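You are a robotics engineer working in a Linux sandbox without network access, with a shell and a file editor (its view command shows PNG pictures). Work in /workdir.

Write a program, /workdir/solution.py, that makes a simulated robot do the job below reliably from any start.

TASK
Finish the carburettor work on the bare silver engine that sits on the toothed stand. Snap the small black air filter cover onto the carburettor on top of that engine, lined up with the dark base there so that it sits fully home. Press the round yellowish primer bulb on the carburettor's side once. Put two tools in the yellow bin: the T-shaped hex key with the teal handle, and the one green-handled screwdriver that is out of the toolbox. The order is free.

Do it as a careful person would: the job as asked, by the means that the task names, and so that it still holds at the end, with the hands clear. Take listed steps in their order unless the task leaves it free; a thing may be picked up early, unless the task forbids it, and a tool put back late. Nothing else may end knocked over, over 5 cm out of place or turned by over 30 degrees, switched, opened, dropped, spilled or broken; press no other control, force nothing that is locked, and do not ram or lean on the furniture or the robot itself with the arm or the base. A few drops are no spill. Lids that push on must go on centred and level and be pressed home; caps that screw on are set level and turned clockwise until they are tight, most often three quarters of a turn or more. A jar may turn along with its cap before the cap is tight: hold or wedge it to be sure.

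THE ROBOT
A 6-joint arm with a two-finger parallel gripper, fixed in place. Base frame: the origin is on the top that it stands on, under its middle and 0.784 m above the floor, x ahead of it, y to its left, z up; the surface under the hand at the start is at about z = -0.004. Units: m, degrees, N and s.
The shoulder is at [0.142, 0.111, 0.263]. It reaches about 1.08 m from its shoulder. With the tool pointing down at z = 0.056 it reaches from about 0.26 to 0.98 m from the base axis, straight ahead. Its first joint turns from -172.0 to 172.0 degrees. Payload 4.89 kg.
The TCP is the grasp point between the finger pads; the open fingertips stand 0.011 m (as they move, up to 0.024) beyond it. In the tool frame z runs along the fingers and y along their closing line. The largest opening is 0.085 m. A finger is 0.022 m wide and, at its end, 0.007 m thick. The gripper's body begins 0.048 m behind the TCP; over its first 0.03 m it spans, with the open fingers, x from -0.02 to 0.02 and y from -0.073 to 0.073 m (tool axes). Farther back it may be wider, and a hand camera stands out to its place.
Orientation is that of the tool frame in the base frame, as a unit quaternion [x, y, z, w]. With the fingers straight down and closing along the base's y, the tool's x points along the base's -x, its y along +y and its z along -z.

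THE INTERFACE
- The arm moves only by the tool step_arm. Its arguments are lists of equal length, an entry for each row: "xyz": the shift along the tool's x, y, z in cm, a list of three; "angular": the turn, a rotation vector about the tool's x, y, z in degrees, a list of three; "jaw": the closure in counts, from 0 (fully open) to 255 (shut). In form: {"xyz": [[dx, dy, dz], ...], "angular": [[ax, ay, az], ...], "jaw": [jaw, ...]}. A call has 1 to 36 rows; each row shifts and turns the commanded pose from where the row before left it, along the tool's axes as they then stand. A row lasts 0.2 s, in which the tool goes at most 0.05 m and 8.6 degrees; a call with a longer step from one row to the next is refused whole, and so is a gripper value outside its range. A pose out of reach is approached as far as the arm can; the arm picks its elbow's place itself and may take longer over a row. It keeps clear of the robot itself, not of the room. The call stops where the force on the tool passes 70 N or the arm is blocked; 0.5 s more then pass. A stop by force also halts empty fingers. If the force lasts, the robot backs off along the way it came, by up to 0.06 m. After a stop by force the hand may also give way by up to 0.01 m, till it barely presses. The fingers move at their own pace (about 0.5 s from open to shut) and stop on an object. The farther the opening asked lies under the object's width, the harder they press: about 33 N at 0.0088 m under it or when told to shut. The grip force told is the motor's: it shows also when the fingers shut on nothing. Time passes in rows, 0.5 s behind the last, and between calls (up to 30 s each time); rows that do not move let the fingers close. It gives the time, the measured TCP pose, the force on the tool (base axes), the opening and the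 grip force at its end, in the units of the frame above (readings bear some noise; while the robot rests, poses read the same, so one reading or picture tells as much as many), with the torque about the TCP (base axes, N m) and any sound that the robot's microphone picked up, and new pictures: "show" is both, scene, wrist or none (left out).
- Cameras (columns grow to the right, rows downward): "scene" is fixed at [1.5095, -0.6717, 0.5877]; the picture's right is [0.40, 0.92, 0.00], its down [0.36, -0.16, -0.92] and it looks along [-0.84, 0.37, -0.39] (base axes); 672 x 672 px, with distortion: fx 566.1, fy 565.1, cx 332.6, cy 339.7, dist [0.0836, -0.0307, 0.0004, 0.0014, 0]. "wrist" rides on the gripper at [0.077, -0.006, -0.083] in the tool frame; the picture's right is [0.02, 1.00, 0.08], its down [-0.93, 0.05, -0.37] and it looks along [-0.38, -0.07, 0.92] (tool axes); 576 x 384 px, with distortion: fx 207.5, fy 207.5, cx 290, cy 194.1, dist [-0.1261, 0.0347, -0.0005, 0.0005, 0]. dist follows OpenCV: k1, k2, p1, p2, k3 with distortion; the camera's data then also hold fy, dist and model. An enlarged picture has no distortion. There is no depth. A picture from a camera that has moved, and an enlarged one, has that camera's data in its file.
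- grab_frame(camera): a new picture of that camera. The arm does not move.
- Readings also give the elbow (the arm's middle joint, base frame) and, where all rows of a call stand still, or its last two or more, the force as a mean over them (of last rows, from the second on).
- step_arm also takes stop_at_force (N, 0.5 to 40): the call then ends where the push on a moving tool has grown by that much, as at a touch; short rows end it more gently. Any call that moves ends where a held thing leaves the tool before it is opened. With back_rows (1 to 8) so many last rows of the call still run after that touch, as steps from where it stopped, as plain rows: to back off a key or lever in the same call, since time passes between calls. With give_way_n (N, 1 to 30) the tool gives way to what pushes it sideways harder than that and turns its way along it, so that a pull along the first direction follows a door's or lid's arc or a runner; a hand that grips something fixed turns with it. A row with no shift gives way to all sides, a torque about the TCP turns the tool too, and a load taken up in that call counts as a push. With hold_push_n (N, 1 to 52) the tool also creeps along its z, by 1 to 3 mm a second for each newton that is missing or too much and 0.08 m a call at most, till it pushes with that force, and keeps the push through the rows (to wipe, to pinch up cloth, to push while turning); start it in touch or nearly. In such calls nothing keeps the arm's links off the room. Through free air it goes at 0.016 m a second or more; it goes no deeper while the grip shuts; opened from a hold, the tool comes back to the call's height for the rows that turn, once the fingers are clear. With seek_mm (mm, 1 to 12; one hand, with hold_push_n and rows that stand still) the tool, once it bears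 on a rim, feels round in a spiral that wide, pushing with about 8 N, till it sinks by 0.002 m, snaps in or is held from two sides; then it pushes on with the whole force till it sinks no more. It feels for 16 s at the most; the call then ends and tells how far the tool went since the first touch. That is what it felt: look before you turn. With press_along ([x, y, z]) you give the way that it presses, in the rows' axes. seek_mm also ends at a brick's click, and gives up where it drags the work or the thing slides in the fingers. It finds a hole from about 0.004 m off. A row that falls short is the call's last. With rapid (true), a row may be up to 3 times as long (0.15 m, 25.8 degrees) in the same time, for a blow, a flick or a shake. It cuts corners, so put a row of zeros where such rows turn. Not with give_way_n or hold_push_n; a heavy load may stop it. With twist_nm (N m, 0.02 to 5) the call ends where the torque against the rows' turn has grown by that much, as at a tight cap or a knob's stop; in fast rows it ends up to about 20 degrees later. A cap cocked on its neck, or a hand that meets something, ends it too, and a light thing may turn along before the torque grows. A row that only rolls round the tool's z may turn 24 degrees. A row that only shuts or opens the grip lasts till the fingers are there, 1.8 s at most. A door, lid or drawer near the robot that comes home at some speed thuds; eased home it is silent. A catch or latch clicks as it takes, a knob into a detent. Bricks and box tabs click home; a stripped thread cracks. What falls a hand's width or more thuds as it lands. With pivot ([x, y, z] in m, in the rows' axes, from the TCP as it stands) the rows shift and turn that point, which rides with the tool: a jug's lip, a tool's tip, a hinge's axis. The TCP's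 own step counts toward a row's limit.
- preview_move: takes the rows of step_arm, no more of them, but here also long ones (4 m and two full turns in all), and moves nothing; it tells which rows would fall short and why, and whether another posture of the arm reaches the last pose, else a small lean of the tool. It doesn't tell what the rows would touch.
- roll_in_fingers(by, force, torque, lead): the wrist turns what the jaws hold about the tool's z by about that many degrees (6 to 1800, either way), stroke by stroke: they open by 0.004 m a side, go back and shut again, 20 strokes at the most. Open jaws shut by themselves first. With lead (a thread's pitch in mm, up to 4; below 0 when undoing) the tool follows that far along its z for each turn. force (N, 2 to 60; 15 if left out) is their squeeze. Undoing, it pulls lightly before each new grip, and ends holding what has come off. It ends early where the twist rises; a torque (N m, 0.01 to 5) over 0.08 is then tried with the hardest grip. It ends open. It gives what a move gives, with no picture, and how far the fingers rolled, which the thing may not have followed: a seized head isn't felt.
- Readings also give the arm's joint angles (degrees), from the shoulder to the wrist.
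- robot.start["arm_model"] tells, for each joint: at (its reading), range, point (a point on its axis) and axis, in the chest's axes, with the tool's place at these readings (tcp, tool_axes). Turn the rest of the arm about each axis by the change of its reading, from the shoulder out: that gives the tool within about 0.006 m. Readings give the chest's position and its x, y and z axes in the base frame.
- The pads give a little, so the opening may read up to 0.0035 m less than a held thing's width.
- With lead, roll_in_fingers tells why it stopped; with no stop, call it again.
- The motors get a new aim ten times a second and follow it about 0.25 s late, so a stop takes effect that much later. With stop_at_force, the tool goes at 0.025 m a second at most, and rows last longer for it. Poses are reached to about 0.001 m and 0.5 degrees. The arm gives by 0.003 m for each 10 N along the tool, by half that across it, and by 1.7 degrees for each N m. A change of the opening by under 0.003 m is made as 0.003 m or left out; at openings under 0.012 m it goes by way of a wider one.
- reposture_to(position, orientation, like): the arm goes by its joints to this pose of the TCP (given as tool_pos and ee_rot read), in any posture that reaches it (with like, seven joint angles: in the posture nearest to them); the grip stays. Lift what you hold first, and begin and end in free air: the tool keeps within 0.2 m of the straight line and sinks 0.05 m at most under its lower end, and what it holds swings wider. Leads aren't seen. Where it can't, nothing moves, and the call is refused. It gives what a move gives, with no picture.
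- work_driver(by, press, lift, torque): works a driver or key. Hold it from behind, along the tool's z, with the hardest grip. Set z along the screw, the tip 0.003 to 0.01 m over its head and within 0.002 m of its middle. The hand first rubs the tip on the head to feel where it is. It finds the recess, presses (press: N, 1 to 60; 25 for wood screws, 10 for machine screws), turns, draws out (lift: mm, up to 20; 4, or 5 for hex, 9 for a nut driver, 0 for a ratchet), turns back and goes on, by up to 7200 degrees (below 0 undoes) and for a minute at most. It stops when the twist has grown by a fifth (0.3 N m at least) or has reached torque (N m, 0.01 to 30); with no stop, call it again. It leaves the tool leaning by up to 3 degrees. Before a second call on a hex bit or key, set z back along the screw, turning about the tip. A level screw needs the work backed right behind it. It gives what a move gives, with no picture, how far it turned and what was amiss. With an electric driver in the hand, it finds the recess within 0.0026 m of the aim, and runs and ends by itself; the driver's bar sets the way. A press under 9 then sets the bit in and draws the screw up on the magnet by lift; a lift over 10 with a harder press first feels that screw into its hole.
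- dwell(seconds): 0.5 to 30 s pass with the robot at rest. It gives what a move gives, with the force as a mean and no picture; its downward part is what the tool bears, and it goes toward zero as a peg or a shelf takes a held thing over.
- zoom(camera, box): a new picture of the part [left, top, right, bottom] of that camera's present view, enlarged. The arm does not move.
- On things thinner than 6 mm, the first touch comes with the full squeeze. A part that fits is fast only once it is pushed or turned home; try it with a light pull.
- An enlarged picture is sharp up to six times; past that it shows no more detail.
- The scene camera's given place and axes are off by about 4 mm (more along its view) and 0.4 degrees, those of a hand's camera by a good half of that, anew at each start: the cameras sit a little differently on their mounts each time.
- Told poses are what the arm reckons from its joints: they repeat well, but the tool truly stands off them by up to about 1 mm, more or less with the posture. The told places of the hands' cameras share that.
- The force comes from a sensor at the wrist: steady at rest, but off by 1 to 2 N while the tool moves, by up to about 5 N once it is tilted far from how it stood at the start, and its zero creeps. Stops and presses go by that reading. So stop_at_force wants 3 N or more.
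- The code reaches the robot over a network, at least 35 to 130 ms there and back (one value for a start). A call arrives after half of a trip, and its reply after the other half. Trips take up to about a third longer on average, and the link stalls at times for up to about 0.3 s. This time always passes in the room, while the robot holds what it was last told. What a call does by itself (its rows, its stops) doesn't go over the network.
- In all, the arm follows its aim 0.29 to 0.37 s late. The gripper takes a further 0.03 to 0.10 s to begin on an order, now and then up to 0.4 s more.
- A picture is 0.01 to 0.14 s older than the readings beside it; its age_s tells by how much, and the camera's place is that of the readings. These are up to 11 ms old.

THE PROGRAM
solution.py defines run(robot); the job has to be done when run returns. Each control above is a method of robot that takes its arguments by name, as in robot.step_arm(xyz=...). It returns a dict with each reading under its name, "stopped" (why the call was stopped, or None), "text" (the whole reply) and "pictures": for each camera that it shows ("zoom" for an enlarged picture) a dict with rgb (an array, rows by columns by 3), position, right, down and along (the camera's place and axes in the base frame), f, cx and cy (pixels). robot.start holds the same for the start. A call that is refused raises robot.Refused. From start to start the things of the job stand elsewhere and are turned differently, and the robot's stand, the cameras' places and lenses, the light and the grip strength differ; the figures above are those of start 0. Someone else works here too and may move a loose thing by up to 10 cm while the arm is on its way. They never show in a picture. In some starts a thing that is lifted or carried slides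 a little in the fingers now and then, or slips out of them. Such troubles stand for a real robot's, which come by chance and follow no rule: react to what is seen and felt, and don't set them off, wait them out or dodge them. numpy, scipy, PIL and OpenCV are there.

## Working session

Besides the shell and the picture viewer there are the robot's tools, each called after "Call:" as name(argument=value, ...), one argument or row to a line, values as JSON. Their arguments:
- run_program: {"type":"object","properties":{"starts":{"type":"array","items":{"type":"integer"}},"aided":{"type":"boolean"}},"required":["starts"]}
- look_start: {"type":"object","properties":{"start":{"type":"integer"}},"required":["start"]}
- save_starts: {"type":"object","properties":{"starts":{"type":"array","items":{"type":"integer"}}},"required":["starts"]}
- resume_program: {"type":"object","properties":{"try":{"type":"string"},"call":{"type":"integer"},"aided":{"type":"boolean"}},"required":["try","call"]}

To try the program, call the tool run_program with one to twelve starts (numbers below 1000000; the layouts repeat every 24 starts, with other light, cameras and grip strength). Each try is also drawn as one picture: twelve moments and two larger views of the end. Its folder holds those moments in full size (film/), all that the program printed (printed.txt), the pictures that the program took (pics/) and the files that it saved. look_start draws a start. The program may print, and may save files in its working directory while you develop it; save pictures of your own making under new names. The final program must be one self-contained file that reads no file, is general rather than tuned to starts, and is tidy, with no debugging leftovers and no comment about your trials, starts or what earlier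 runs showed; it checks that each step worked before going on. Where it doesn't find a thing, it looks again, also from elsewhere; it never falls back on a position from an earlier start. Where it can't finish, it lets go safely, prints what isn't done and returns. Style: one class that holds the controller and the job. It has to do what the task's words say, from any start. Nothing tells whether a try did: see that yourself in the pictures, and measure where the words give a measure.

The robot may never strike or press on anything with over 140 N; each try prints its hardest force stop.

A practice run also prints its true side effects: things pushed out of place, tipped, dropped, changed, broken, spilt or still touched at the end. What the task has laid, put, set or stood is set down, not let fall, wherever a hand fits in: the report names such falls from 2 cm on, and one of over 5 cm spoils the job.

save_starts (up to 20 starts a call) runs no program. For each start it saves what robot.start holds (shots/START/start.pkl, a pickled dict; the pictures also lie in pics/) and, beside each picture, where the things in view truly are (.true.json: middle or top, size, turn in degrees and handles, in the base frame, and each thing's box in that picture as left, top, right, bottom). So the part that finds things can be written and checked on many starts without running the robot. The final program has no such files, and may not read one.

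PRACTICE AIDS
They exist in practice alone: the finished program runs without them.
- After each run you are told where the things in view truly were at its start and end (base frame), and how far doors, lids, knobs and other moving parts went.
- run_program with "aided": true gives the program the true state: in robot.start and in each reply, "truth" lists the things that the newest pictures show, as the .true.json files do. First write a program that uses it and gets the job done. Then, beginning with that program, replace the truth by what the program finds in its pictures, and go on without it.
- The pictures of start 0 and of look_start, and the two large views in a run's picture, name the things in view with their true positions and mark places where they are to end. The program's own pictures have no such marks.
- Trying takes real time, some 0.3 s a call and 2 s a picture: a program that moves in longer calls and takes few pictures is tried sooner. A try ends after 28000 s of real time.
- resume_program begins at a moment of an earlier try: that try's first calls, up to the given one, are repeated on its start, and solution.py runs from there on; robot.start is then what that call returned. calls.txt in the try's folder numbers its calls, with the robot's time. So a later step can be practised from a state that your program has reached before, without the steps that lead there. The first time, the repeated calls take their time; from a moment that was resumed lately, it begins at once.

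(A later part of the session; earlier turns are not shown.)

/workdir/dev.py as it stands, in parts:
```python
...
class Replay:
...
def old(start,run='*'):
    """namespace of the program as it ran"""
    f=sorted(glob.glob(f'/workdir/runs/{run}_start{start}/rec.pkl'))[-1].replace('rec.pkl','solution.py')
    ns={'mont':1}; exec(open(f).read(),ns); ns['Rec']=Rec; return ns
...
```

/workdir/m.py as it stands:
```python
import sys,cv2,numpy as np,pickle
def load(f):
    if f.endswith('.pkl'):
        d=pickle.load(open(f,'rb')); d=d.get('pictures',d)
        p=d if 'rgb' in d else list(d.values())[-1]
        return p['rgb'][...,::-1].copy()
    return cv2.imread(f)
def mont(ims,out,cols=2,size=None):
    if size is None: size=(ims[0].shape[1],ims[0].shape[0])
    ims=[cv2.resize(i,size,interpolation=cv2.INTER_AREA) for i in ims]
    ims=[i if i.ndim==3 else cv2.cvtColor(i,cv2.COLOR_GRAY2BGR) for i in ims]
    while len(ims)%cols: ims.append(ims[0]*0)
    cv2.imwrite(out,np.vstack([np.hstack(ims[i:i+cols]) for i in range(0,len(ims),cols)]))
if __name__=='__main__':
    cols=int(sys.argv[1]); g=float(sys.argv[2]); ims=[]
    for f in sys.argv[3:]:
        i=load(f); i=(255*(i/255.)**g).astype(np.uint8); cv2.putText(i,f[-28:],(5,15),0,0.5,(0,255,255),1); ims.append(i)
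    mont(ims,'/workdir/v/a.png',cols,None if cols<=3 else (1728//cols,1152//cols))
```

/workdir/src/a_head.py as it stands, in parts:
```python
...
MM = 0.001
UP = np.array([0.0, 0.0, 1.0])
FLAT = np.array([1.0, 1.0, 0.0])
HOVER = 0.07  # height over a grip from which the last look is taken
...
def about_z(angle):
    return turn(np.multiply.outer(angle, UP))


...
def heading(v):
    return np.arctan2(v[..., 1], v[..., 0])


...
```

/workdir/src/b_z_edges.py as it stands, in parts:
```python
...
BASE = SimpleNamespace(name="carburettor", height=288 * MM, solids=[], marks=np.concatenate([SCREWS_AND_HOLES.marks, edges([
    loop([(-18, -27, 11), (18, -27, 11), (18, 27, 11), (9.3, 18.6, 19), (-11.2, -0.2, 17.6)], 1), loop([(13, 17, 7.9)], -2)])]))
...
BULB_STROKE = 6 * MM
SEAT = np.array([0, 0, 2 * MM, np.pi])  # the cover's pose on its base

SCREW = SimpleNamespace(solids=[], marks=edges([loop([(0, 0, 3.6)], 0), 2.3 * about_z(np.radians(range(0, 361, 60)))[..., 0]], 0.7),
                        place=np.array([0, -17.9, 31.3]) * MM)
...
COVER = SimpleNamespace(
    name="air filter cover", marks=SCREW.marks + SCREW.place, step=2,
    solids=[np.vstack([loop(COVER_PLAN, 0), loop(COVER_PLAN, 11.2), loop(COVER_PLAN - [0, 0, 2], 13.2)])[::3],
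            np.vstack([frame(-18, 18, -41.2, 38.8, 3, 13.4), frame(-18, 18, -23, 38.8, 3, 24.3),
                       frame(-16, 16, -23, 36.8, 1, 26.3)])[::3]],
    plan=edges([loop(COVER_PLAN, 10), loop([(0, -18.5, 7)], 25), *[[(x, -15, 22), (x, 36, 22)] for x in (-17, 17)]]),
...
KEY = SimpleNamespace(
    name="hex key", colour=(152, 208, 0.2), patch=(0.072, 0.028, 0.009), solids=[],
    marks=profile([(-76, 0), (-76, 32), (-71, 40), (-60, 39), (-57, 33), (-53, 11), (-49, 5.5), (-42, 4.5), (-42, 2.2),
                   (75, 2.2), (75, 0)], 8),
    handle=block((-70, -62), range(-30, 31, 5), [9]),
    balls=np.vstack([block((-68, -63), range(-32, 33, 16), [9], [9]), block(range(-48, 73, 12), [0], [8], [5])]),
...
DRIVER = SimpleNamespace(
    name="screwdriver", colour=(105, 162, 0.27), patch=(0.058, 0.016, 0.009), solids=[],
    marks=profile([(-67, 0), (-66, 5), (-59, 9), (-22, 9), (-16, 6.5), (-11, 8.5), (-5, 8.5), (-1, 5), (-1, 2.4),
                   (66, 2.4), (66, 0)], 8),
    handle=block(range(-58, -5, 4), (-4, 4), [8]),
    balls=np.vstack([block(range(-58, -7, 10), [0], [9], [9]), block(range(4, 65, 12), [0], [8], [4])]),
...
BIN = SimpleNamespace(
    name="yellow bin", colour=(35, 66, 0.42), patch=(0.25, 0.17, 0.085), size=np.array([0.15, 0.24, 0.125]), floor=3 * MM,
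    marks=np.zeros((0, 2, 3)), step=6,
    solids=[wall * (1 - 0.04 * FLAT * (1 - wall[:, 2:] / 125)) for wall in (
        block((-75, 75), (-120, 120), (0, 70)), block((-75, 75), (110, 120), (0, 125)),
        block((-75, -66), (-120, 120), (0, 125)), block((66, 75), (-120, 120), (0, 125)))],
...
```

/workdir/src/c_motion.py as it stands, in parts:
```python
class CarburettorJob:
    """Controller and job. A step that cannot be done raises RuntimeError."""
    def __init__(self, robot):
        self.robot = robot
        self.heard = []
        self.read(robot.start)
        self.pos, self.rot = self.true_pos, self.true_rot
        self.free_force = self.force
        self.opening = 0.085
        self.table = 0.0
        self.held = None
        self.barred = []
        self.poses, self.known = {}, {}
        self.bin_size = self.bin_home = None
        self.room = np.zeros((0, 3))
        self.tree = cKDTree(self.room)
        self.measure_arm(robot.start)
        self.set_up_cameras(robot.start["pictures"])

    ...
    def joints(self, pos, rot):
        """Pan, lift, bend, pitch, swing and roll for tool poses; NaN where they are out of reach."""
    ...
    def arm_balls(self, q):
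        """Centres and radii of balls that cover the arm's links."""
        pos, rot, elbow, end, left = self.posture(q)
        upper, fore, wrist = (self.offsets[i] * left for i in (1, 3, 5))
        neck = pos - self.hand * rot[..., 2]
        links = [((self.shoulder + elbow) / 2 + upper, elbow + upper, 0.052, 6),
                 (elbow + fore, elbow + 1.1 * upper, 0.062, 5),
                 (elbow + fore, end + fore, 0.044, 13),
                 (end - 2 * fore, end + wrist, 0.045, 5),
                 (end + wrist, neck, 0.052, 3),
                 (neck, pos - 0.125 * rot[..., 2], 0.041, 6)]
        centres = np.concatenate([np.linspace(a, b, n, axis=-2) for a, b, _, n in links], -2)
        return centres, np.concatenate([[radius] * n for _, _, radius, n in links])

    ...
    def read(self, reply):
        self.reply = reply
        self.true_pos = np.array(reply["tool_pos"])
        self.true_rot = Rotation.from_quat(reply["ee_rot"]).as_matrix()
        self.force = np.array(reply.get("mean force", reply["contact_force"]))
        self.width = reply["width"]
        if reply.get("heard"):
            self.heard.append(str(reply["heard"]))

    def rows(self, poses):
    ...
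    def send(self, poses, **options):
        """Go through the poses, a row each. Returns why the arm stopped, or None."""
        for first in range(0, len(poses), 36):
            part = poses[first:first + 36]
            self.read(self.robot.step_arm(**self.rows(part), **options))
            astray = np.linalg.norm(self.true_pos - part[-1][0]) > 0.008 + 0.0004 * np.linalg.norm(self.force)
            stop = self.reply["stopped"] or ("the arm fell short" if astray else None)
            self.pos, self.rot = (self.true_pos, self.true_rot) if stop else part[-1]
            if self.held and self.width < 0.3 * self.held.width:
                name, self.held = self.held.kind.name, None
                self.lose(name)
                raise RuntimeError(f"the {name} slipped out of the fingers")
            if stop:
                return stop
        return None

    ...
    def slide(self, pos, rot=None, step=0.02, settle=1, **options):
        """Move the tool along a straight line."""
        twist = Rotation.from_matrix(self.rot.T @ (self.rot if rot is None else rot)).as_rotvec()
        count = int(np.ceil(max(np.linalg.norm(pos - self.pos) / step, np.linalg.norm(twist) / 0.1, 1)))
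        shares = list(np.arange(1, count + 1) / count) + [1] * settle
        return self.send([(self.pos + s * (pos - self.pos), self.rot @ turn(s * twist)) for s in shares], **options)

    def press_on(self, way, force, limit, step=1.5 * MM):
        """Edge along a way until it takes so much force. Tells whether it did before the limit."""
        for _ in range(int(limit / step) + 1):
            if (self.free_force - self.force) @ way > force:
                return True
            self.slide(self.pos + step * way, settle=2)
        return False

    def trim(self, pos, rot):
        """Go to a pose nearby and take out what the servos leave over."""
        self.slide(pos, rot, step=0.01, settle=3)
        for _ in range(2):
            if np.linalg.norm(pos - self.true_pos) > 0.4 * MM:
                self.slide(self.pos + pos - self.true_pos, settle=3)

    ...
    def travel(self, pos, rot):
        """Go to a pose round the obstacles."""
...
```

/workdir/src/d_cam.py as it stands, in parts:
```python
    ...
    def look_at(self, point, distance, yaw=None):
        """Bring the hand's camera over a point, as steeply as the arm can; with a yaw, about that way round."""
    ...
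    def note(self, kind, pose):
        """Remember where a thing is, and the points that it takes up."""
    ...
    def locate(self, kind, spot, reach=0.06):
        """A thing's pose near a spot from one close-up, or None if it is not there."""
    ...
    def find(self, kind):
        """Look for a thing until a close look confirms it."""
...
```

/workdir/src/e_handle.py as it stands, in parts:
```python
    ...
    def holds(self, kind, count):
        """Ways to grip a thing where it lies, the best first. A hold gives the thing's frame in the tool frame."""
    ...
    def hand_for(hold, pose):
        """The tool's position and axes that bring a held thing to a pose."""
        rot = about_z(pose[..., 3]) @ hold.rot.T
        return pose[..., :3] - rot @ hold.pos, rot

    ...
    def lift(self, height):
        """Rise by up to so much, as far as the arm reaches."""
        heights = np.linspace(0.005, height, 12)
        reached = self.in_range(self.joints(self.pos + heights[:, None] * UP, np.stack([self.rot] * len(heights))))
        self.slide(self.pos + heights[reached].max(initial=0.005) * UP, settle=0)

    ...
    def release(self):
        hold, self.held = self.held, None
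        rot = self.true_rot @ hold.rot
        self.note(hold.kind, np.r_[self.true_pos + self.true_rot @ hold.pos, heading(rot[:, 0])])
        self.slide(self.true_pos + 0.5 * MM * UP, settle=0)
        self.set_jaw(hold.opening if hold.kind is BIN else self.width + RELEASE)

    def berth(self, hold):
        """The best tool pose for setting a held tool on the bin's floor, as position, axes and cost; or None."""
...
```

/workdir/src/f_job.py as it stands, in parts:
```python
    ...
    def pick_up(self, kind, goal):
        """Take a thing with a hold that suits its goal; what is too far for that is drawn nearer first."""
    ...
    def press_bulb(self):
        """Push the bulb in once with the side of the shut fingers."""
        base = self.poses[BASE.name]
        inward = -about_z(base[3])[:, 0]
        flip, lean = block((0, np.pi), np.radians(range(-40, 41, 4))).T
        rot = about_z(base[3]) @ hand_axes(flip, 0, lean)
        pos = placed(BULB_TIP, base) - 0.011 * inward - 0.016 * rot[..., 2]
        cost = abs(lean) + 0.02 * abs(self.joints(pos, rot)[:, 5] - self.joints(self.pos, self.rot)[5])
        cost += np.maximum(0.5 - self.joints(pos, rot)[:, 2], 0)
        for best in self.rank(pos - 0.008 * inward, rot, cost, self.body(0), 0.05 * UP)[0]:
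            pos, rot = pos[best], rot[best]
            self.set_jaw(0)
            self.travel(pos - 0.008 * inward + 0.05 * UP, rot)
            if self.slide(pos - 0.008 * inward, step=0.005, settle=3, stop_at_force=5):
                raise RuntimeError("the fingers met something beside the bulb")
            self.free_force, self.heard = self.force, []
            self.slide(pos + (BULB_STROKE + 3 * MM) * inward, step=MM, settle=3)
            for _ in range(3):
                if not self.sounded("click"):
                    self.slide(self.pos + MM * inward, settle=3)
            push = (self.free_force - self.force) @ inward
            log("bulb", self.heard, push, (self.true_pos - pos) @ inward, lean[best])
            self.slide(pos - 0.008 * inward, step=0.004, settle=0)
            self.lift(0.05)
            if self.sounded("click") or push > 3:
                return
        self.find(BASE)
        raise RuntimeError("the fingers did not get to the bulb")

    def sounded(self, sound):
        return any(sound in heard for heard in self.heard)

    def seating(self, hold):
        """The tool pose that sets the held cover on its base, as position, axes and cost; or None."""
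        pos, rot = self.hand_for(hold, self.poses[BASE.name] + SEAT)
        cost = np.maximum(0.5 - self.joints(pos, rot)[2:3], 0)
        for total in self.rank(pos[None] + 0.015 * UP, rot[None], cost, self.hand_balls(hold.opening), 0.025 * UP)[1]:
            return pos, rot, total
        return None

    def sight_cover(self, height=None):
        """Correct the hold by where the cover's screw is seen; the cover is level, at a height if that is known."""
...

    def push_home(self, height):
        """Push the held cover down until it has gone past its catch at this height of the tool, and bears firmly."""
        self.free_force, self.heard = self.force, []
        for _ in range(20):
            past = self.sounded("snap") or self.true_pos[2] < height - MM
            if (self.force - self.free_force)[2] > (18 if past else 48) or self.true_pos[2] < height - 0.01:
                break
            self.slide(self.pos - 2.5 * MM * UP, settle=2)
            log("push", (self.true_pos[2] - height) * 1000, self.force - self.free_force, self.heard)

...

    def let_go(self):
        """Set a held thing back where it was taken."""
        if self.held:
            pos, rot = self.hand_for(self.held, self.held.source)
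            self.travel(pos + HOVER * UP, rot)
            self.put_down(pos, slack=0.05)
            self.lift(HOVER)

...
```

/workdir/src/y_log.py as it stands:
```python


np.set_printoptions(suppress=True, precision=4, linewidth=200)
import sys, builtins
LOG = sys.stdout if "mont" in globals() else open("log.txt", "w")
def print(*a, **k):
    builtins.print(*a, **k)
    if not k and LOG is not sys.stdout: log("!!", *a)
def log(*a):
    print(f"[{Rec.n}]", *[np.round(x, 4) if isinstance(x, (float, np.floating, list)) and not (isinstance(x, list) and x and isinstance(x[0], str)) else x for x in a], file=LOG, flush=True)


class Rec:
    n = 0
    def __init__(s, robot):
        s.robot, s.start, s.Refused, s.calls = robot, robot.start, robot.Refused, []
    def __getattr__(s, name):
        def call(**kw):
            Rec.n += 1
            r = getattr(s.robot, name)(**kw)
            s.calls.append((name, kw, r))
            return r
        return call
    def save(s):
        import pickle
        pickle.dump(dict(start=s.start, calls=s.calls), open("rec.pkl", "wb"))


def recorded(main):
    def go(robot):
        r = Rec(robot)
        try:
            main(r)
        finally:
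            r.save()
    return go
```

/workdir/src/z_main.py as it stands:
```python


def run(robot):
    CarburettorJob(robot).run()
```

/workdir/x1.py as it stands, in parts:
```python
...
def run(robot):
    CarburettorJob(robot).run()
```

```bash
cd /workdir && cat > ed.py <<'EOF'
def sub(p,a,b):
    import glob
    p=glob.glob(f'/workdir/src/{p}*')[0] if not p.endswith('.py') else p
    s=open(p).read(); assert s.count(a)>=1,(p,a); open(p,'w').write(s.replace(a,b))
def between(p,a,b,new):
    import glob
    p=glob.glob(f'/workdir/src/{p}*')[0]
    s=open(p).read(); i=s.index(a); k=s.index(b,i+1) if b else len(s); open(p,'w').write(s[:i]+new+s[k:])
EOF
python - <<'EOF'
from ed import *
between('c_','        links = [((self.shoulder','        centres = np','''        links = [((self.shoulder + elbow) / 2 + upper, elbow + upper, 0.09, 7),
                 (elbow + fore, elbow + upper, 0.08, 4),
                 (elbow + fore, end + fore, 0.066, 11),
                 (end - 2 * fore, end + wrist, 0.056, 5),
                 (end + wrist, neck, 0.058, 3),
                 (neck, pos - 0.125 * rot[..., 2], 0.043, 6)]
''')
sub('c_','''            stop = self.reply["stopped"] or ("the arm fell short" if astray else None)
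''','''            stop = self.reply["stopped"] or astray and "the arm fell short"
            if "leant on" in self.reply["text"] and part[-1][0][2] <= self.pos[2]:
                stop = "the arm touched something"
                self.barred.append(self.joints(self.true_pos, self.true_rot))
''')
sub('c_','''            self.slide(self.pos + step * way, settle=2)
        return False''','''            if self.slide(self.pos + step * way, settle=2):
                break
        return False''')
sub('c_','''        self.heard = []
''','''        self.clicked = self.snapped = False
''')
sub('c_','''        if reply.get("heard"):
            self.heard.append(str(reply["heard"]))
''','''        heard = str(reply.get("heard"))
        self.clicked |= "click" in heard
        if "snap" in heard or "pop" in heard:
            self.snapped = heard.rfind("snap") > heard.rfind("pop")
''')
sub('f_','''self.free_force, self.heard = self.force, []
            self.slide(pos + (BULB''','''self.free_force, self.clicked = self.force, False
            self.slide(pos + (BULB''')
sub('f_','self.sounded("click")','self.clicked')
sub('f_','log("bulb", self.heard','log("bulb", self.clicked')
between('f_','    def sounded','    def seating','')
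between('f_','    def push_home','    def let_go','''    def push_home(self, height, most):
        """Push the held cover down, with at most so much force, past its catch at this height of the tool."""
        for _ in range(20):
            past = self.snapped or self.true_pos[2] < height - MM
            if (self.force - self.free_force)[2] > (18 if past else most) or self.true_pos[2] < height - 0.01:
                break
            self.slide(self.pos - 2.5 * MM * UP, settle=2)
            log("push", (self.true_pos[2] - height) * 1000, self.force - self.free_force, self.snapped)

    def fit_cover(self):
        """Set the cover on its base and snap it home. Off centre it only comes to rest on the rim, without a sound."""
        _, rot = self.pick_up(COVER, self.seating)
        base = self.poses[BASE.name]
        seen = self.locate(BASE, base, 0.02) if self.look_at(base, 0.16, heading(rot[:, 0])) else None
        base = self.find(BASE) if seen is None else seen
        self.note(BASE, base)
        pos, rot = self.hand_for(self.held, base + SEAT)
        self.travel(pos + 0.03 * UP, rot)
        self.sight_cover()
        for x, y, most in AIMS:
            pos = self.hand_for(self.held, base + SEAT)[0] + about_z(base[3]) @ [x, y, 0] * MM
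            if not self.snapped:
                self.trim(pos + 0.008 * UP, rot)
            self.push_home(pos[2], most)
            if self.snapped:
                self.release()
                self.lift(HOVER)
                break
            self.sight_cover(base[2])
            self.slide(self.pos * FLAT + (self.true_pos[2] + 0.002) * UP, step=0.005)
            if not self.snapped:
                self.slide(self.pos + 0.008 * UP)
        if not self.snapped:
            raise RuntimeError("the cover has not snapped on")

''')
sub('b_z','''SEAT = np.array([0, 0, 2 * MM, np.pi])  # the cover's pose on its base
''','''SEAT = np.array([0, 0, 2 * MM, np.pi])  # the cover's pose on its base
AIMS = [(0, 0, 27), (0, 0, 30), (0, 0, 48), (0, 2, 35), (0, -2, 35), (2, 0, 35), (-2, 0, 35)]  # x, y and force of each push
''')
EOF
cat >> dev.py <<'EOF'
def upto(s,n,run='*'):
    """the job as it stood after call n, carried over to the present code"""
    ns=old(s,run); ns['log']=lambda *a:None; ns['print']=lambda *a:None
    R=Replay(s,run,stop=n); o=ns['CarburettorJob'](R)
    try: o.run()
    except End: pass
    j=CarburettorJob(R); j.__dict__.update(o.__dict__)
    if j.held: j.held.kind={k.name:k for k in (KEY,DRIVER,COVER,BIN)}[j.held.kind.name]
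    return j
EOF
cat > t.py <<'EOF'
from dev import *
for s,n in ((0,59),(2,62),(4,62)):
    j=upto(s,n)
    for kind in (KEY,):
        t=time.time(); H=j.holds(kind,150); t1=time.time()-t
        P=[(h.cost+e[2],h.cost,e[1][:,2],h.pos) for h in H if (e:=j.berth(h))]
        print(s,len(H),H[-1].cost,len(P),t1,time.time()-t)
        for p in sorted(P,key=lambda p:p[0])[:3]: print('  ',p)
EOF
python t.py
```

```text
0 150 1.1445427266222308 89 0.09094715118408203 10.20111608505249
   (np.float64(1.0667314381588229), np.float64(0.37699111843077515), array([ 0.3053, -0.0478, -0.9511]), array([ 0.0223, -0.    ,  0.0364]))
   (np.float64(1.158311715774163), np.float64(0.5026548245743669), array([ 0.4067,  0.0078, -0.9135]), array([ 0.0191, -0.    ,  0.039 ]))
   (np.float64(1.1631327145539578), np.float64(0.37699111843077515), array([ 0.3117, -0.1362, -0.9404]), array([-0.0223,  0.    ,  0.0364]))
2 150 1.3404128655316452 0 0.09530210494995117 1.6970322132110596
4 150 1.2147491593880533 115 0.11354303359985352 19.821878671646118
   (np.float64(0.7542995317960516), np.float64(0.25132741228718347), array([ 0.0838, -0.1903, -0.9781]), array([ 0.0247, -0.    ,  0.0331]))
   (np.float64(0.8511902629393), np.float64(0.12566370614359174), array([ 0.0421, -0.0957, -0.9945]), array([ 0.0268, -0.    ,  0.0295]))
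   (np.float64(0.8684365403276292), np.float64(0.0), array([ 0.0483, -0.1096, -0.9928]), array([ 0.028 , -0.    ,  0.0255]))
```

```bash
cd /workdir && cat mk.sh && wc -l src/*.py && cat src/a_head.py src/b_vision.py
```

```text
#!/bin/bash
# usage: mk.sh [main-file]
cd /workdir; cat src/[a-w]_*.py src/y_log.py ${1:-src/z_main.py} > solution.py; python -c "import ast;ast.parse(open('solution.py').read())"
   60 src/a_head.py
  103 src/b_vision.py
  238 src/b_z_edges.py
  261 src/c_motion.py
  252 src/d_cam.py
  159 src/e_handle.py
  181 src/f_job.py
   60 src/x_collect.py
   36 src/y_log.py
    4 src/z_main.py
 1354 total
"""Carburettor job: two tools into the yellow bin, primer bulb pressed, filter cover snapped on."""
from types import SimpleNamespace

import cv2
import numpy as np
from scipy import ndimage
from scipy.optimize import least_squares, minimize
from scipy.spatial import cKDTree
from scipy.spatial.transform import Rotation

MM = 0.001
UP = np.array([0.0, 0.0, 1.0])
FLAT = np.array([1.0, 1.0, 0.0])
HOVER = 0.07  # height over a grip from which the last look is taken
RELEASE = 0.012  # how much the fingers open to let go
JOINT_SWEEP = np.array([0.8, 0.8, 0.5, 0.3, 0.25, 0.1])  # how far the hand moves for a radian of each joint


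# ---------------------------------------------------------------- geometry

def unit(v):
    return v / np.linalg.norm(v, axis=-1, keepdims=True)


def turn(vector):
    """Rotation matrix of a rotation vector."""
    return Rotation.from_rotvec(vector).as_matrix()


def about_z(angle):
    return turn(np.multiply.outer(angle, UP))


def hand_axes(yaw, pitch=0.0, roll=0.0):
    """Fingers down and the tool's x along yaw; then leaned about the tool's x and y."""
    return about_z(yaw) @ turn(np.multiply.outer(np.pi + roll, [1, 0, 0])) @ turn(np.multiply.outer(pitch, [0, 1, 0]))


def apart(a, b):
    """Distance as seen from above."""
    return np.hypot(a[..., 0] - b[..., 0], a[..., 1] - b[..., 1])


def heading(v):
    return np.arctan2(v[..., 1], v[..., 0])


def along_line(corners, step):
    """Evenly spaced points on a polyline."""
    corners = np.asarray(corners, float)
    run = np.r_[0, np.cumsum(np.linalg.norm(np.diff(corners, axis=0), axis=1))]
    at = np.linspace(0, run[-1], max(2, int(run[-1] / step) + 1))
    return np.stack([np.interp(at, run, column) for column in corners.T], axis=1)


def tip_reach(opening):
    """How far the fingertips stand beyond the TCP at this opening."""
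    return np.interp(opening / MM, [0, 18, 31, 45, 58, 72, 85], [23.4, 23.7, 22.9, 21.2, 18.9, 15, 10.5]) * MM


# ---------------------------------------------------------------- pictures

def make_view(picture):
    """A picture without lens distortion, with its camera's data."""
    rgb = np.ascontiguousarray(picture["rgb"], np.uint8)
    f, centre = picture["f"], np.array([picture["cx"], picture["cy"]])
    if picture.get("dist") is not None:
        lens = np.array([[f, 0, centre[0]], [0, picture.get("fy", f), centre[1]], [0, 0, 1]])
        plain = np.array([[f, 0, centre[0]], [0, f, centre[1]], [0, 0, 1]])
        rgb = cv2.undistort(rgb, lens, np.array(picture["dist"], float), None, plain)
    axes = np.array([picture["right"], picture["down"], picture["along"]], float).T
    return SimpleNamespace(rgb=rgb, f=f, centre=centre, pos=np.array(picture["position"], float), axes=axes,
                           open=np.ones(rgb.shape[:2], np.uint8))


def remounted(view, mount):
    """The view with its camera shifted by mount[:3] and turned by mount[3:], in its own axes."""
    return SimpleNamespace(**{**vars(view), "pos": view.pos + view.axes @ mount[:3], "axes": view.axes @ turn(mount[3:])})


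def coloured(rgb, colour):
    """Which pixels lie within a range of hue and over a least saturation."""
    hue, saturation, value = cv2.split(cv2.cvtColor(rgb.astype(np.float32), cv2.COLOR_RGB2HSV))
    return (hue > colour[0]) & (hue < colour[1]) & (saturation > colour[2]) & (saturation * value > 11)


def project(view, points):
    local = (points - view.pos) @ view.axes
    return view.f * local[..., :2] / np.maximum(local[..., 2:], 1e-3) + view.centre


def rays(view, pixels):
    flat = (np.asarray(pixels, float) - view.centre) / view.f
    return np.concatenate([flat, np.ones_like(flat[..., :1])], -1) @ view.axes.T


def on_level(view, pixels, height):
    """Where the pixels' rays meet a level plane."""
    ray = rays(view, pixels)
    return view.pos + ray * (height - view.pos[2]) / np.minimum(ray[..., 2:], -1e-3)


def sample(image, pixels, order=cv2.INTER_LINEAR):
    """The image at a 2-D array of pixel positions; zero outside it."""
    return cv2.remap(image, np.clip(pixels, -9, 9999).astype(np.float32), None, order)


def stereo(left, right):
    """A depth picture (zero where unknown) from two views a few centimetres apart, with its points."""
    base = right.pos - left.pos
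    x = unit(base)
    y = unit(np.cross(left.axes[:, 2], x))
    scan = SimpleNamespace(f=left.f, centre=left.centre, pos=left.pos, axes=np.stack([x, y, np.cross(x, y)], 1))
    rows, columns = np.indices(left.open.shape)
    ray = rays(scan, np.stack([columns, rows], -1))
    seen = [project(view, view.pos + ray) for view in (left, right)]
    images = [np.pad(sample(view.rgb, at), ((0, 0), (80, 0), (0, 0))) for view, at in zip((left, right), seen)]
    matcher = cv2.StereoSGBM_create(0, 80, 5, P1=300, P2=1500, disp12MaxDiff=1, preFilterCap=63, uniquenessRatio=20,
                                    speckleWindowSize=80, speckleRange=1, mode=cv2.STEREO_SGBM_MODE_HH)
    shift = matcher.compute(*images)[:, 80:] / 16
    free = [sample(view.open, at, cv2.INTER_NEAREST) > 0 for view, at in zip((left, right), seen)]
    good = (shift > 4) & (columns > shift + 2) & free[0] & free[1][rows, np.clip(columns - shift, 0, columns).astype(int)]
    good &= ndimage.maximum_filter(shift, 3) - ndimage.minimum_filter(np.where(good, shift, 99), 3) < 1.5
    scan.depth = np.where(good, left.f * np.linalg.norm(base) / np.maximum(shift, 1), 0).astype(np.float32)
    scan.nearest = ndimage.minimum_filter(np.where(good, scan.depth, 9), 3) % 9
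    scan.points = thinned(left.pos + ray[good] * scan.depth[good, None], 0.008, 3)
    scan.noise = 0.008 + 0.07 * ((scan.points - scan.pos) @ scan.axes[:, 2]) ** 2
    return scan


def thinned(points, cell, least=1):
    """The mean point of each cell that holds at least so many points."""
    keys = (np.floor(points / cell).astype(np.int64) + 4096) @ [2 ** 26, 2 ** 13, 1]
    _, index, count = np.unique(keys, return_inverse=True, return_counts=True)
    means = np.stack([np.bincount(index, column) for column in points.T], -1) / count[:, None]
    return means[count >= least]


def agreed(points, scans):
    """The points that the scans confirm rather than see through; near scans count most."""
    votes = np.zeros(len(points))
    for scan in scans:
        depth = (points - scan.pos) @ scan.axes[:, 2]
        pixels = np.round(project(scan, points)).astype(int)
        within = (depth > 0.1) & (pixels >= 0).all(1) & (pixels < scan.depth.shape[::-1]).all(1)
        column, row = pixels[within].T
        depth = depth[within]
        slack = 0.008 + 0.07 * depth ** 2
        met, passed = abs(scan.depth[row, column] - depth) < slack, scan.nearest[row, column] > depth + 1.5 * slack
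        votes[within] += (met - 1.5 * passed) / np.maximum(depth, 0.3) ** 2
    return points[votes > 0]


def standing(scans, table):
    """The points of what stands on the bench, without the specks that wrong matches leave."""
    everything, noise = np.vstack([scan.points for scan in scans]), np.hstack([scan.noise for scan in scans])
    points = agreed(thinned(everything[(everything[:, 2] > table + noise) & (noise < 0.15)], 0.007), scans)
    near = cKDTree(everything[:, :2]).query(points[:, :2], 16)[1]
    raised = np.average(everything[near, 2] > table + 0.01, weights=noise[near] ** -2, axis=1)
    points = points[(raised > 0.7) | (points[:, 2] > table + 0.05)]
    return points[cKDTree(points).query(points, [12])[0][:, 0] < 0.04]
```

```bash
cd /workdir && cat src/b_z_edges.py
```

```text
# ---------------------------------------------------------------- edge models

def loop(discs, z):
    """The closed outline round some discs (x, y, radius) at a height."""
    discs = np.array(discs, float)
    ways = about_z(np.linspace(0, 2 * np.pi, 97))[:, :2, 0]
    outer = discs[np.argmax(ways @ discs[:, :2].T + discs[:, 2], axis=1)]
    return np.c_[outer[:, :2] + outer[:, 2:] * ways, np.full(len(ways), z)]


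def frame(left, right, near, far, radius, z):
    """A rectangle with rounded corners."""
    return loop([(x, y, radius) for x in (left + radius, right - radius) for y in (near + radius, far - radius)], z)


def edges(lines, step=2.0):
    """Polylines in millimetres as short pieces (start, end) in metres."""
    runs = [along_line(line, step) * MM for line in lines]
    return np.concatenate([np.stack([run[:-1], run[1:]], 1) for run in runs])


def placed(model, pose):
    """Model points set at x, y, z and yaw."""
    cos, sin = np.cos(pose[3]), np.sin(pose[3])
    return model @ np.array([[cos, sin, 0], [-sin, cos, 0], [0, 0, 1]]) + pose[:3]


def edge_field(rgb, grain):
    """Edges as vectors at twice their angle, evened out over strong and weak contrast."""
    tone = cv2.GaussianBlur(np.log(rgb + np.float32(20)), (0, 0), grain)
    slope = (cv2.Sobel(tone, -1, 0, 1) - 1j * cv2.Sobel(tone, -1, 1, 0)) * grain / 8
    doubled = (slope * slope).mean(-1)
    power = abs(doubled)
    doubled /= np.sqrt((power + 1e-9) * (cv2.GaussianBlur(power, (0, 0), 4 * grain) + 0.012 ** 2))
    return np.dstack([doubled.real, doubled.imag]).astype(np.float32)


def edge_support(view, field, pieces):
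    """For each piece, how well the picture shows an edge along it."""
    ends = project(view, pieces)
    angle = 2 * heading(ends[:, 1] - ends[:, 0])
    seen = sample(field, ends.mean(1)[None])[0]
    return seen[:, 0] * np.cos(angle) + seen[:, 1] * np.sin(angle)


def climb(merit, start, steps):
    """The nearby values with the greatest merit, and that merit."""
    simplex = np.vstack([np.zeros(len(start)), np.eye(len(start))])
    best = minimize(lambda v: -merit(start + v * steps), simplex[0], method="Nelder-Mead",
                    options=dict(initial_simplex=simplex, xatol=0.03, fatol=1e-3, adaptive=True))
    return start + best.x * steps, -best.fun


def visible_edges(shape, view, place):
    """A shape's marks and the outline of its convex solids, as the view shows them."""
    seen = [project(view, place(solid * MM)).astype(np.float32) for solid in shape.solids]
    hulls = [cv2.convexHull(corners, returnPoints=False).ravel() for corners in seen]
    pieces = [shape.marks]
    for solid, hull in zip(shape.solids, hulls):
        outline = edges([solid[np.r_[hull, hull[0]]]], shape.step)
        middles = project(view, place(outline.mean(1))).tolist()
        depth = [[cv2.pointPolygonTest(corners[other], at, True) for at in middles] for corners, other in zip(seen, hulls)]
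        pieces.append(outline[np.max(depth, axis=0) < 0.6])
    pieces = np.concatenate(pieces)
    return pieces[sample(view.open, project(view, place(pieces.mean(1)))[None], cv2.INTER_NEAREST)[0] > 0]


def fit_edges(views, shape, place, values, steps, blurs):
    """Fit place(points, values) of a shape to the edges in the views, from coarse to fine (blurs in mm)."""
    merit = 0.0
    for blur in np.multiply(blurs, MM):
        terms = []
        for view in views:
            pieces = visible_edges(shape, view, lambda points: place(points, values))
            if len(pieces) > 20:
                grain = blur * view.f / np.linalg.norm(place(pieces, values).mean((0, 1)) - view.pos)
                terms.append((view, edge_field(view.rgb, max(0.7, grain)), pieces))
        if not terms:
            return values, 0.0
        values, merit = climb(lambda v: np.hstack([edge_support(view, field, place(pieces, v))
                                                   for view, field, pieces in terms]).mean(), values, np.multiply(steps, blur))
    return values, merit


def search_edges(views, pieces, around, reach, cell):
    """Poses of a flat edge model on the level of a point and within reach of it, the best first."""
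    size = int(np.linalg.norm(pieces[..., :2], axis=-1).max() / cell) + 2
    half = int(reach / cell) + size
    grid = around + cell * np.dstack([*np.mgrid[-half:half + 1, -half:half + 1][::-1], np.zeros([2 * half + 1] * 2)])
    field, weight = 0, 0.01
    for view in views:
        pixels = project(view, grid + pieces[..., 2].mean() * UP)
        soft = cv2.GaussianBlur(view.rgb, (0, 0), 0.4 * cell * view.f / np.linalg.norm(around - view.pos))
        free = cv2.erode(sample(view.open, pixels, cv2.INTER_NEAREST), np.ones((7, 7)))[..., None]
        field, weight = field + edge_field(sample(soft, pixels), 0.9) * free, weight + free
    field = cv2.GaussianBlur(field / weight ** 0.75, (0, 0), 0.7).astype(np.float32)
    merit = yaws = np.full([2 * (half - size) + 1] * 2, -1.0)
    for yaw in np.radians(np.arange(0, 360, 3 if size > 30 else 6)):
        ends = placed(pieces, np.array([0, 0, 0, yaw]))
        column, row = np.round(ends.mean(1)[:, :2] / cell + size).astype(int).T
        angle = 2 * heading(ends[:, 1] - ends[:, 0])
        stencil = np.zeros((2 * size + 1, 2 * size + 1, 2), np.float32)
        np.add.at(stencil, (row, column), np.c_[np.cos(angle), np.sin(angle)] / len(pieces))
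        match = cv2.matchTemplate(field, stencil, cv2.TM_CCORR)
        merit, yaws = np.maximum(merit, match), np.where(match > merit, yaw, yaws)
    peaks = np.argwhere((merit == ndimage.maximum_filter(merit, size)) & (merit > 0.1))
    peaks = sorted(map(tuple, peaks), key=lambda peak: -merit[peak])
    return [np.r_[grid[row + size, column + size], yaws[row, column]] for row, column in peaks[:6]]


def patches(view, kind, table):
    """Patches of a thing's colour and about its size, as (misfit, pose on the bench)."""
    mask = (coloured(view.rgb, kind.colour) * view.open).astype(np.uint8)
    _, labels, stats, _ = cv2.connectedComponentsWithStats(cv2.morphologyEx(mask, cv2.MORPH_CLOSE, np.ones((3, 3))))
    for label in np.flatnonzero(stats[1:, cv2.CC_STAT_AREA] >= 20) + 1:
        points = on_level(view, np.argwhere(labels == label)[:, ::-1], table + kind.patch[2])[:, :2]
        spread, axes = np.linalg.eigh(np.cov(points.T))
        misfit = np.hypot(*(np.log(np.sqrt(12 * abs(spread[::-1]) + 1e-9) / kind.patch[:2]) * [1.5, 1]))
        if misfit < 0.9:
            yield misfit, np.r_[points.mean(0), table, heading(axes[:, 0])]


# ---------------------------------------------------------------- the things
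# Each in its own frame, in millimetres. marks and solids are what a camera sees of it, balls the room that it
# takes; a grip is x, y, the tool's heading in degrees, the width between the fingers and a cost.

def profile(half, z):
    """Both sides of an outline that is mirrored about the x axis."""
    return edges([[(x, side * y, z) for x, y in half] for side in (1, -1)])


def block(*values):
    """All combinations of the values, one in each row."""
    return np.stack(np.meshgrid(*values, indexing="ij"), -1).reshape(-1, len(values)).astype(float)


SCREWS_AND_HOLES = SimpleNamespace(solids=[], marks=edges([
    loop([(4.6, 4.9, 4.5)], 0.4), loop([(21.6, 28.9, 4.5)], 0.4), loop([(13, 17, 5.6)], -1.5),
    frame(-6.3, 4.6, -33.6, -27.6, 0.5, -1), frame(11.8, 21.5, -29.6, -24.6, 0.5, -1)]))
BASE = SimpleNamespace(name="carburettor", height=288 * MM, solids=[], marks=np.concatenate([SCREWS_AND_HOLES.marks, edges([
    loop([(-18, -27, 11), (18, -27, 11), (18, 27, 11), (9.3, 18.6, 19), (-11.2, -0.2, 17.6)], 1), loop([(13, 17, 7.9)], -2)])]))
ENGINE = MM * np.vstack([
    block(np.linspace(-30, 30, 7), np.linspace(-39, 39, 9), (2, -20)),
    along_line([(-18, 73, -48), (-70, 62, -51), (-107, 42, -65), (-123, 20, -88), (-117, -14, -117), (-144, -23, -125)], 8),
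    *[along_line(frame(-58, 58, -82, 70, 15, z), 15) for z in range(-55, -150, -25)],
    *[along_line(loop([(20, 4, 88)], z), 15) for z in range(-150, -280, -25)]])
BULB_TIP = np.array([49.8, 16.8, -22]) * MM
BULB_STROKE = 6 * MM
SEAT = np.array([0, 0, 2 * MM, np.pi])  # the cover's pose on its base
AIMS = [(0, 0, 27), (0, 0, 30), (0, 0, 48), (0, 2, 35), (0, -2, 35), (2, 0, 35), (-2, 0, 35)]  # x, y and force of each push

SCREW = SimpleNamespace(solids=[], marks=edges([loop([(0, 0, 3.6)], 0), 2.3 * about_z(np.radians(range(0, 361, 60)))[..., 0]], 0.7),
                        place=np.array([0, -17.9, 31.3]) * MM)
COVER_PLAN = np.array([(side * x, y, 3) for x, y in [(28.5, 37.6), (26, 4), (17, -38.2)] for side in (1, -1)])
COVER = SimpleNamespace(
    name="air filter cover", marks=SCREW.marks + SCREW.place, step=2,
    solids=[np.vstack([loop(COVER_PLAN, 0), loop(COVER_PLAN, 11.2), loop(COVER_PLAN - [0, 0, 2], 13.2)])[::3],
            np.vstack([frame(-18, 18, -41.2, 38.8, 3, 13.4), frame(-18, 18, -23, 38.8, 3, 24.3),
                       frame(-16, 16, -23, 36.8, 1, 26.3)])[::3]],
    plan=edges([loop(COVER_PLAN, 10), loop([(0, -18.5, 7)], 25), *[[(x, -15, 22), (x, 36, 22)] for x in (-17, 17)]]),
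    balls=np.array([(side * x, y, 12, 12) for x, y in [(21, 31), (19, 16), (17, 1), (13, -15), (10, -31)] for side in (1, -1)]),
    grips=[(0, -8, 90, 57, 0), (0, -16, 90, 54, 0.3)])

GREEN_OR_TEAL = (95, 208, 0.2)  # in the light of the yellow bin the two handles look alike
KEY = SimpleNamespace(
    name="hex key", colour=(152, 208, 0.2), patch=(0.072, 0.028, 0.009), solids=[],
    marks=profile([(-76, 0), (-76, 32), (-71, 40), (-60, 39), (-57, 33), (-53, 11), (-49, 5.5), (-42, 4.5), (-42, 2.2),
                   (75, 2.2), (75, 0)], 8),
    handle=block((-70, -62), range(-30, 31, 5), [9]),
    balls=np.vstack([block((-68, -63), range(-32, 33, 16), [9], [9]), block(range(-48, 73, 12), [0], [8], [5])]),
    grips=[(-28, 0, 0, 4, 0), (-66, 22, 90, 20, 0.6), (-66, -22, 90, 20, 0.6), (20, 0, 0, 4, 0.7), (58, 0, 0, 4, 1.1)])

DRIVER = SimpleNamespace(
    name="screwdriver", colour=(105, 162, 0.27), patch=(0.058, 0.016, 0.009), solids=[],
    marks=profile([(-67, 0), (-66, 5), (-59, 9), (-22, 9), (-16, 6.5), (-11, 8.5), (-5, 8.5), (-1, 5), (-1, 2.4),
                   (66, 2.4), (66, 0)], 8),
    handle=block(range(-58, -5, 4), (-4, 4), [8]),
    balls=np.vstack([block(range(-58, -7, 10), [0], [9], [9]), block(range(4, 65, 12), [0], [8], [4])]),
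    grips=[(-35, 0, 0, 17, 0), (20, 0, 0, 4, 0.7), (45, 0, 0, 4, 1.1)])

BIN = SimpleNamespace(
    name="yellow bin", colour=(35, 66, 0.42), patch=(0.25, 0.17, 0.085), size=np.array([0.15, 0.24, 0.125]), floor=3 * MM,
    marks=np.zeros((0, 2, 3)), step=6,
    solids=[wall * (1 - 0.04 * FLAT * (1 - wall[:, 2:] / 125)) for wall in (
        block((-75, 75), (-120, 120), (0, 70)), block((-75, 75), (110, 120), (0, 125)),
        block((-75, -66), (-120, 120), (0, 125)), block((66, 75), (-120, 120), (0, 125)))],
    walls=np.vstack([block((-72, 72), np.linspace(-117, 117, 36), np.linspace(8, 124, 18)),
                     block(np.linspace(-72, 72, 22), [117], np.linspace(8, 124, 18)),
                     block(np.linspace(-72, 72, 22), [-115], np.linspace(8, 70, 10)),
                     block((-65, 65), [-117], np.linspace(70, 124, 9)), block(np.linspace(-66, 66, 20), [107], [108])]))


def fit_base(view, guess):
    """The pose of the cover's base, and its merit. The rim comes in last, since it has several edges side by side."""
    ray = np.r_[unit(view.pos - guess[:3]), 0]
    rough = [fit_edges([view], SCREWS_AND_HOLES, placed, guess + nearer * MM * ray, [1, 1, 3, 25], [1.2, 0.5])[0]
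             for nearer in range(-20, 21, 10)]
    return max((fit_edges([view], BASE, placed, pose, [1, 1, 3, 25], [0.35]) for pose in rough), key=lambda fit: fit[1])


def yellow_depth(view, guess):
    """For each pixel, how far (m) it lies inside the outline of a yellow patch; glare within one counts as yellow."""
    mask = np.uint8(coloured(view.rgb, BIN.colour))
    outlines = [line for line in cv2.findContours(mask, cv2.RETR_EXTERNAL, cv2.CHAIN_APPROX_SIMPLE)[0] if cv2.contourArea(line) > 300]
    mask, hull = (cv2.drawContours(0 * mask, lines, -1, 1, cv2.FILLED) for lines in (outlines, list(map(cv2.convexHull, outlines))))
    glare = coloured(view.rgb, (40, 75, 0.12)) & (view.rgb[..., 1] > 200) | (view.rgb[..., 1] > 245) & (hull > 0)
    mask = np.uint8(ndimage.binary_fill_holes(mask | glare & cv2.dilate(hull, np.ones((7, 7)))))
    inside, outside = (cv2.distanceTransform(part, cv2.DIST_L2, 5) for part in (mask, 1 - mask))
    pixel = float(np.linalg.norm(guess[:3] + 0.1 * UP - view.pos) / view.f)
    return cv2.GaussianBlur(inside - outside + 0.5 - mask, (0, 0), 0.8) * pixel


def fit_bin(views, guess, size, give, flips):
    """The bin's pose and size (free to differ by a share) from its outline, and the share of it that fits."""
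    depths = [yellow_depth(view, guess) for view in views]

    def place(points, v):
        return placed(points * np.exp(v[3:]) * size / BIN.size, np.r_[v[:2], guess[2], v[2]])

    def misses(v, outlines):
        off = [ndimage.map_coordinates(depth, project(view, place(outline, v)).T[::-1], order=1, mode="nearest")
               for view, depth, outline in zip(views, depths, outlines)]
        return np.hstack([*off, np.tile(v[3:] / give * 0.6 * MM, 8)])

    fits = []
    limit = np.repeat([np.inf, 3 * give], 3)
    for flip in flips:
        v = np.r_[guess[:2], guess[3] + flip, 0, 0, 0]
        for tolerance in (10, 4, 2, 1):
            outlines = [visible_edges(BIN, view, lambda points: place(points, v)).mean(1) for view in views]
            fit = least_squares(misses, v, args=(outlines,), loss="cauchy", f_scale=tolerance * MM,
                                x_scale=[1, 1, 10, 10, 10, 10], bounds=(-limit, limit), max_nfev=20)
            v = fit.x
        fits.append((np.exp(-(fit.fun / 0.002) ** 2).mean(), v))
    merit, v = max(fits, key=lambda fit: fit[0])
    return np.r_[v[:2], guess[2], v[2]], np.exp(v[3:]) * size, merit
```

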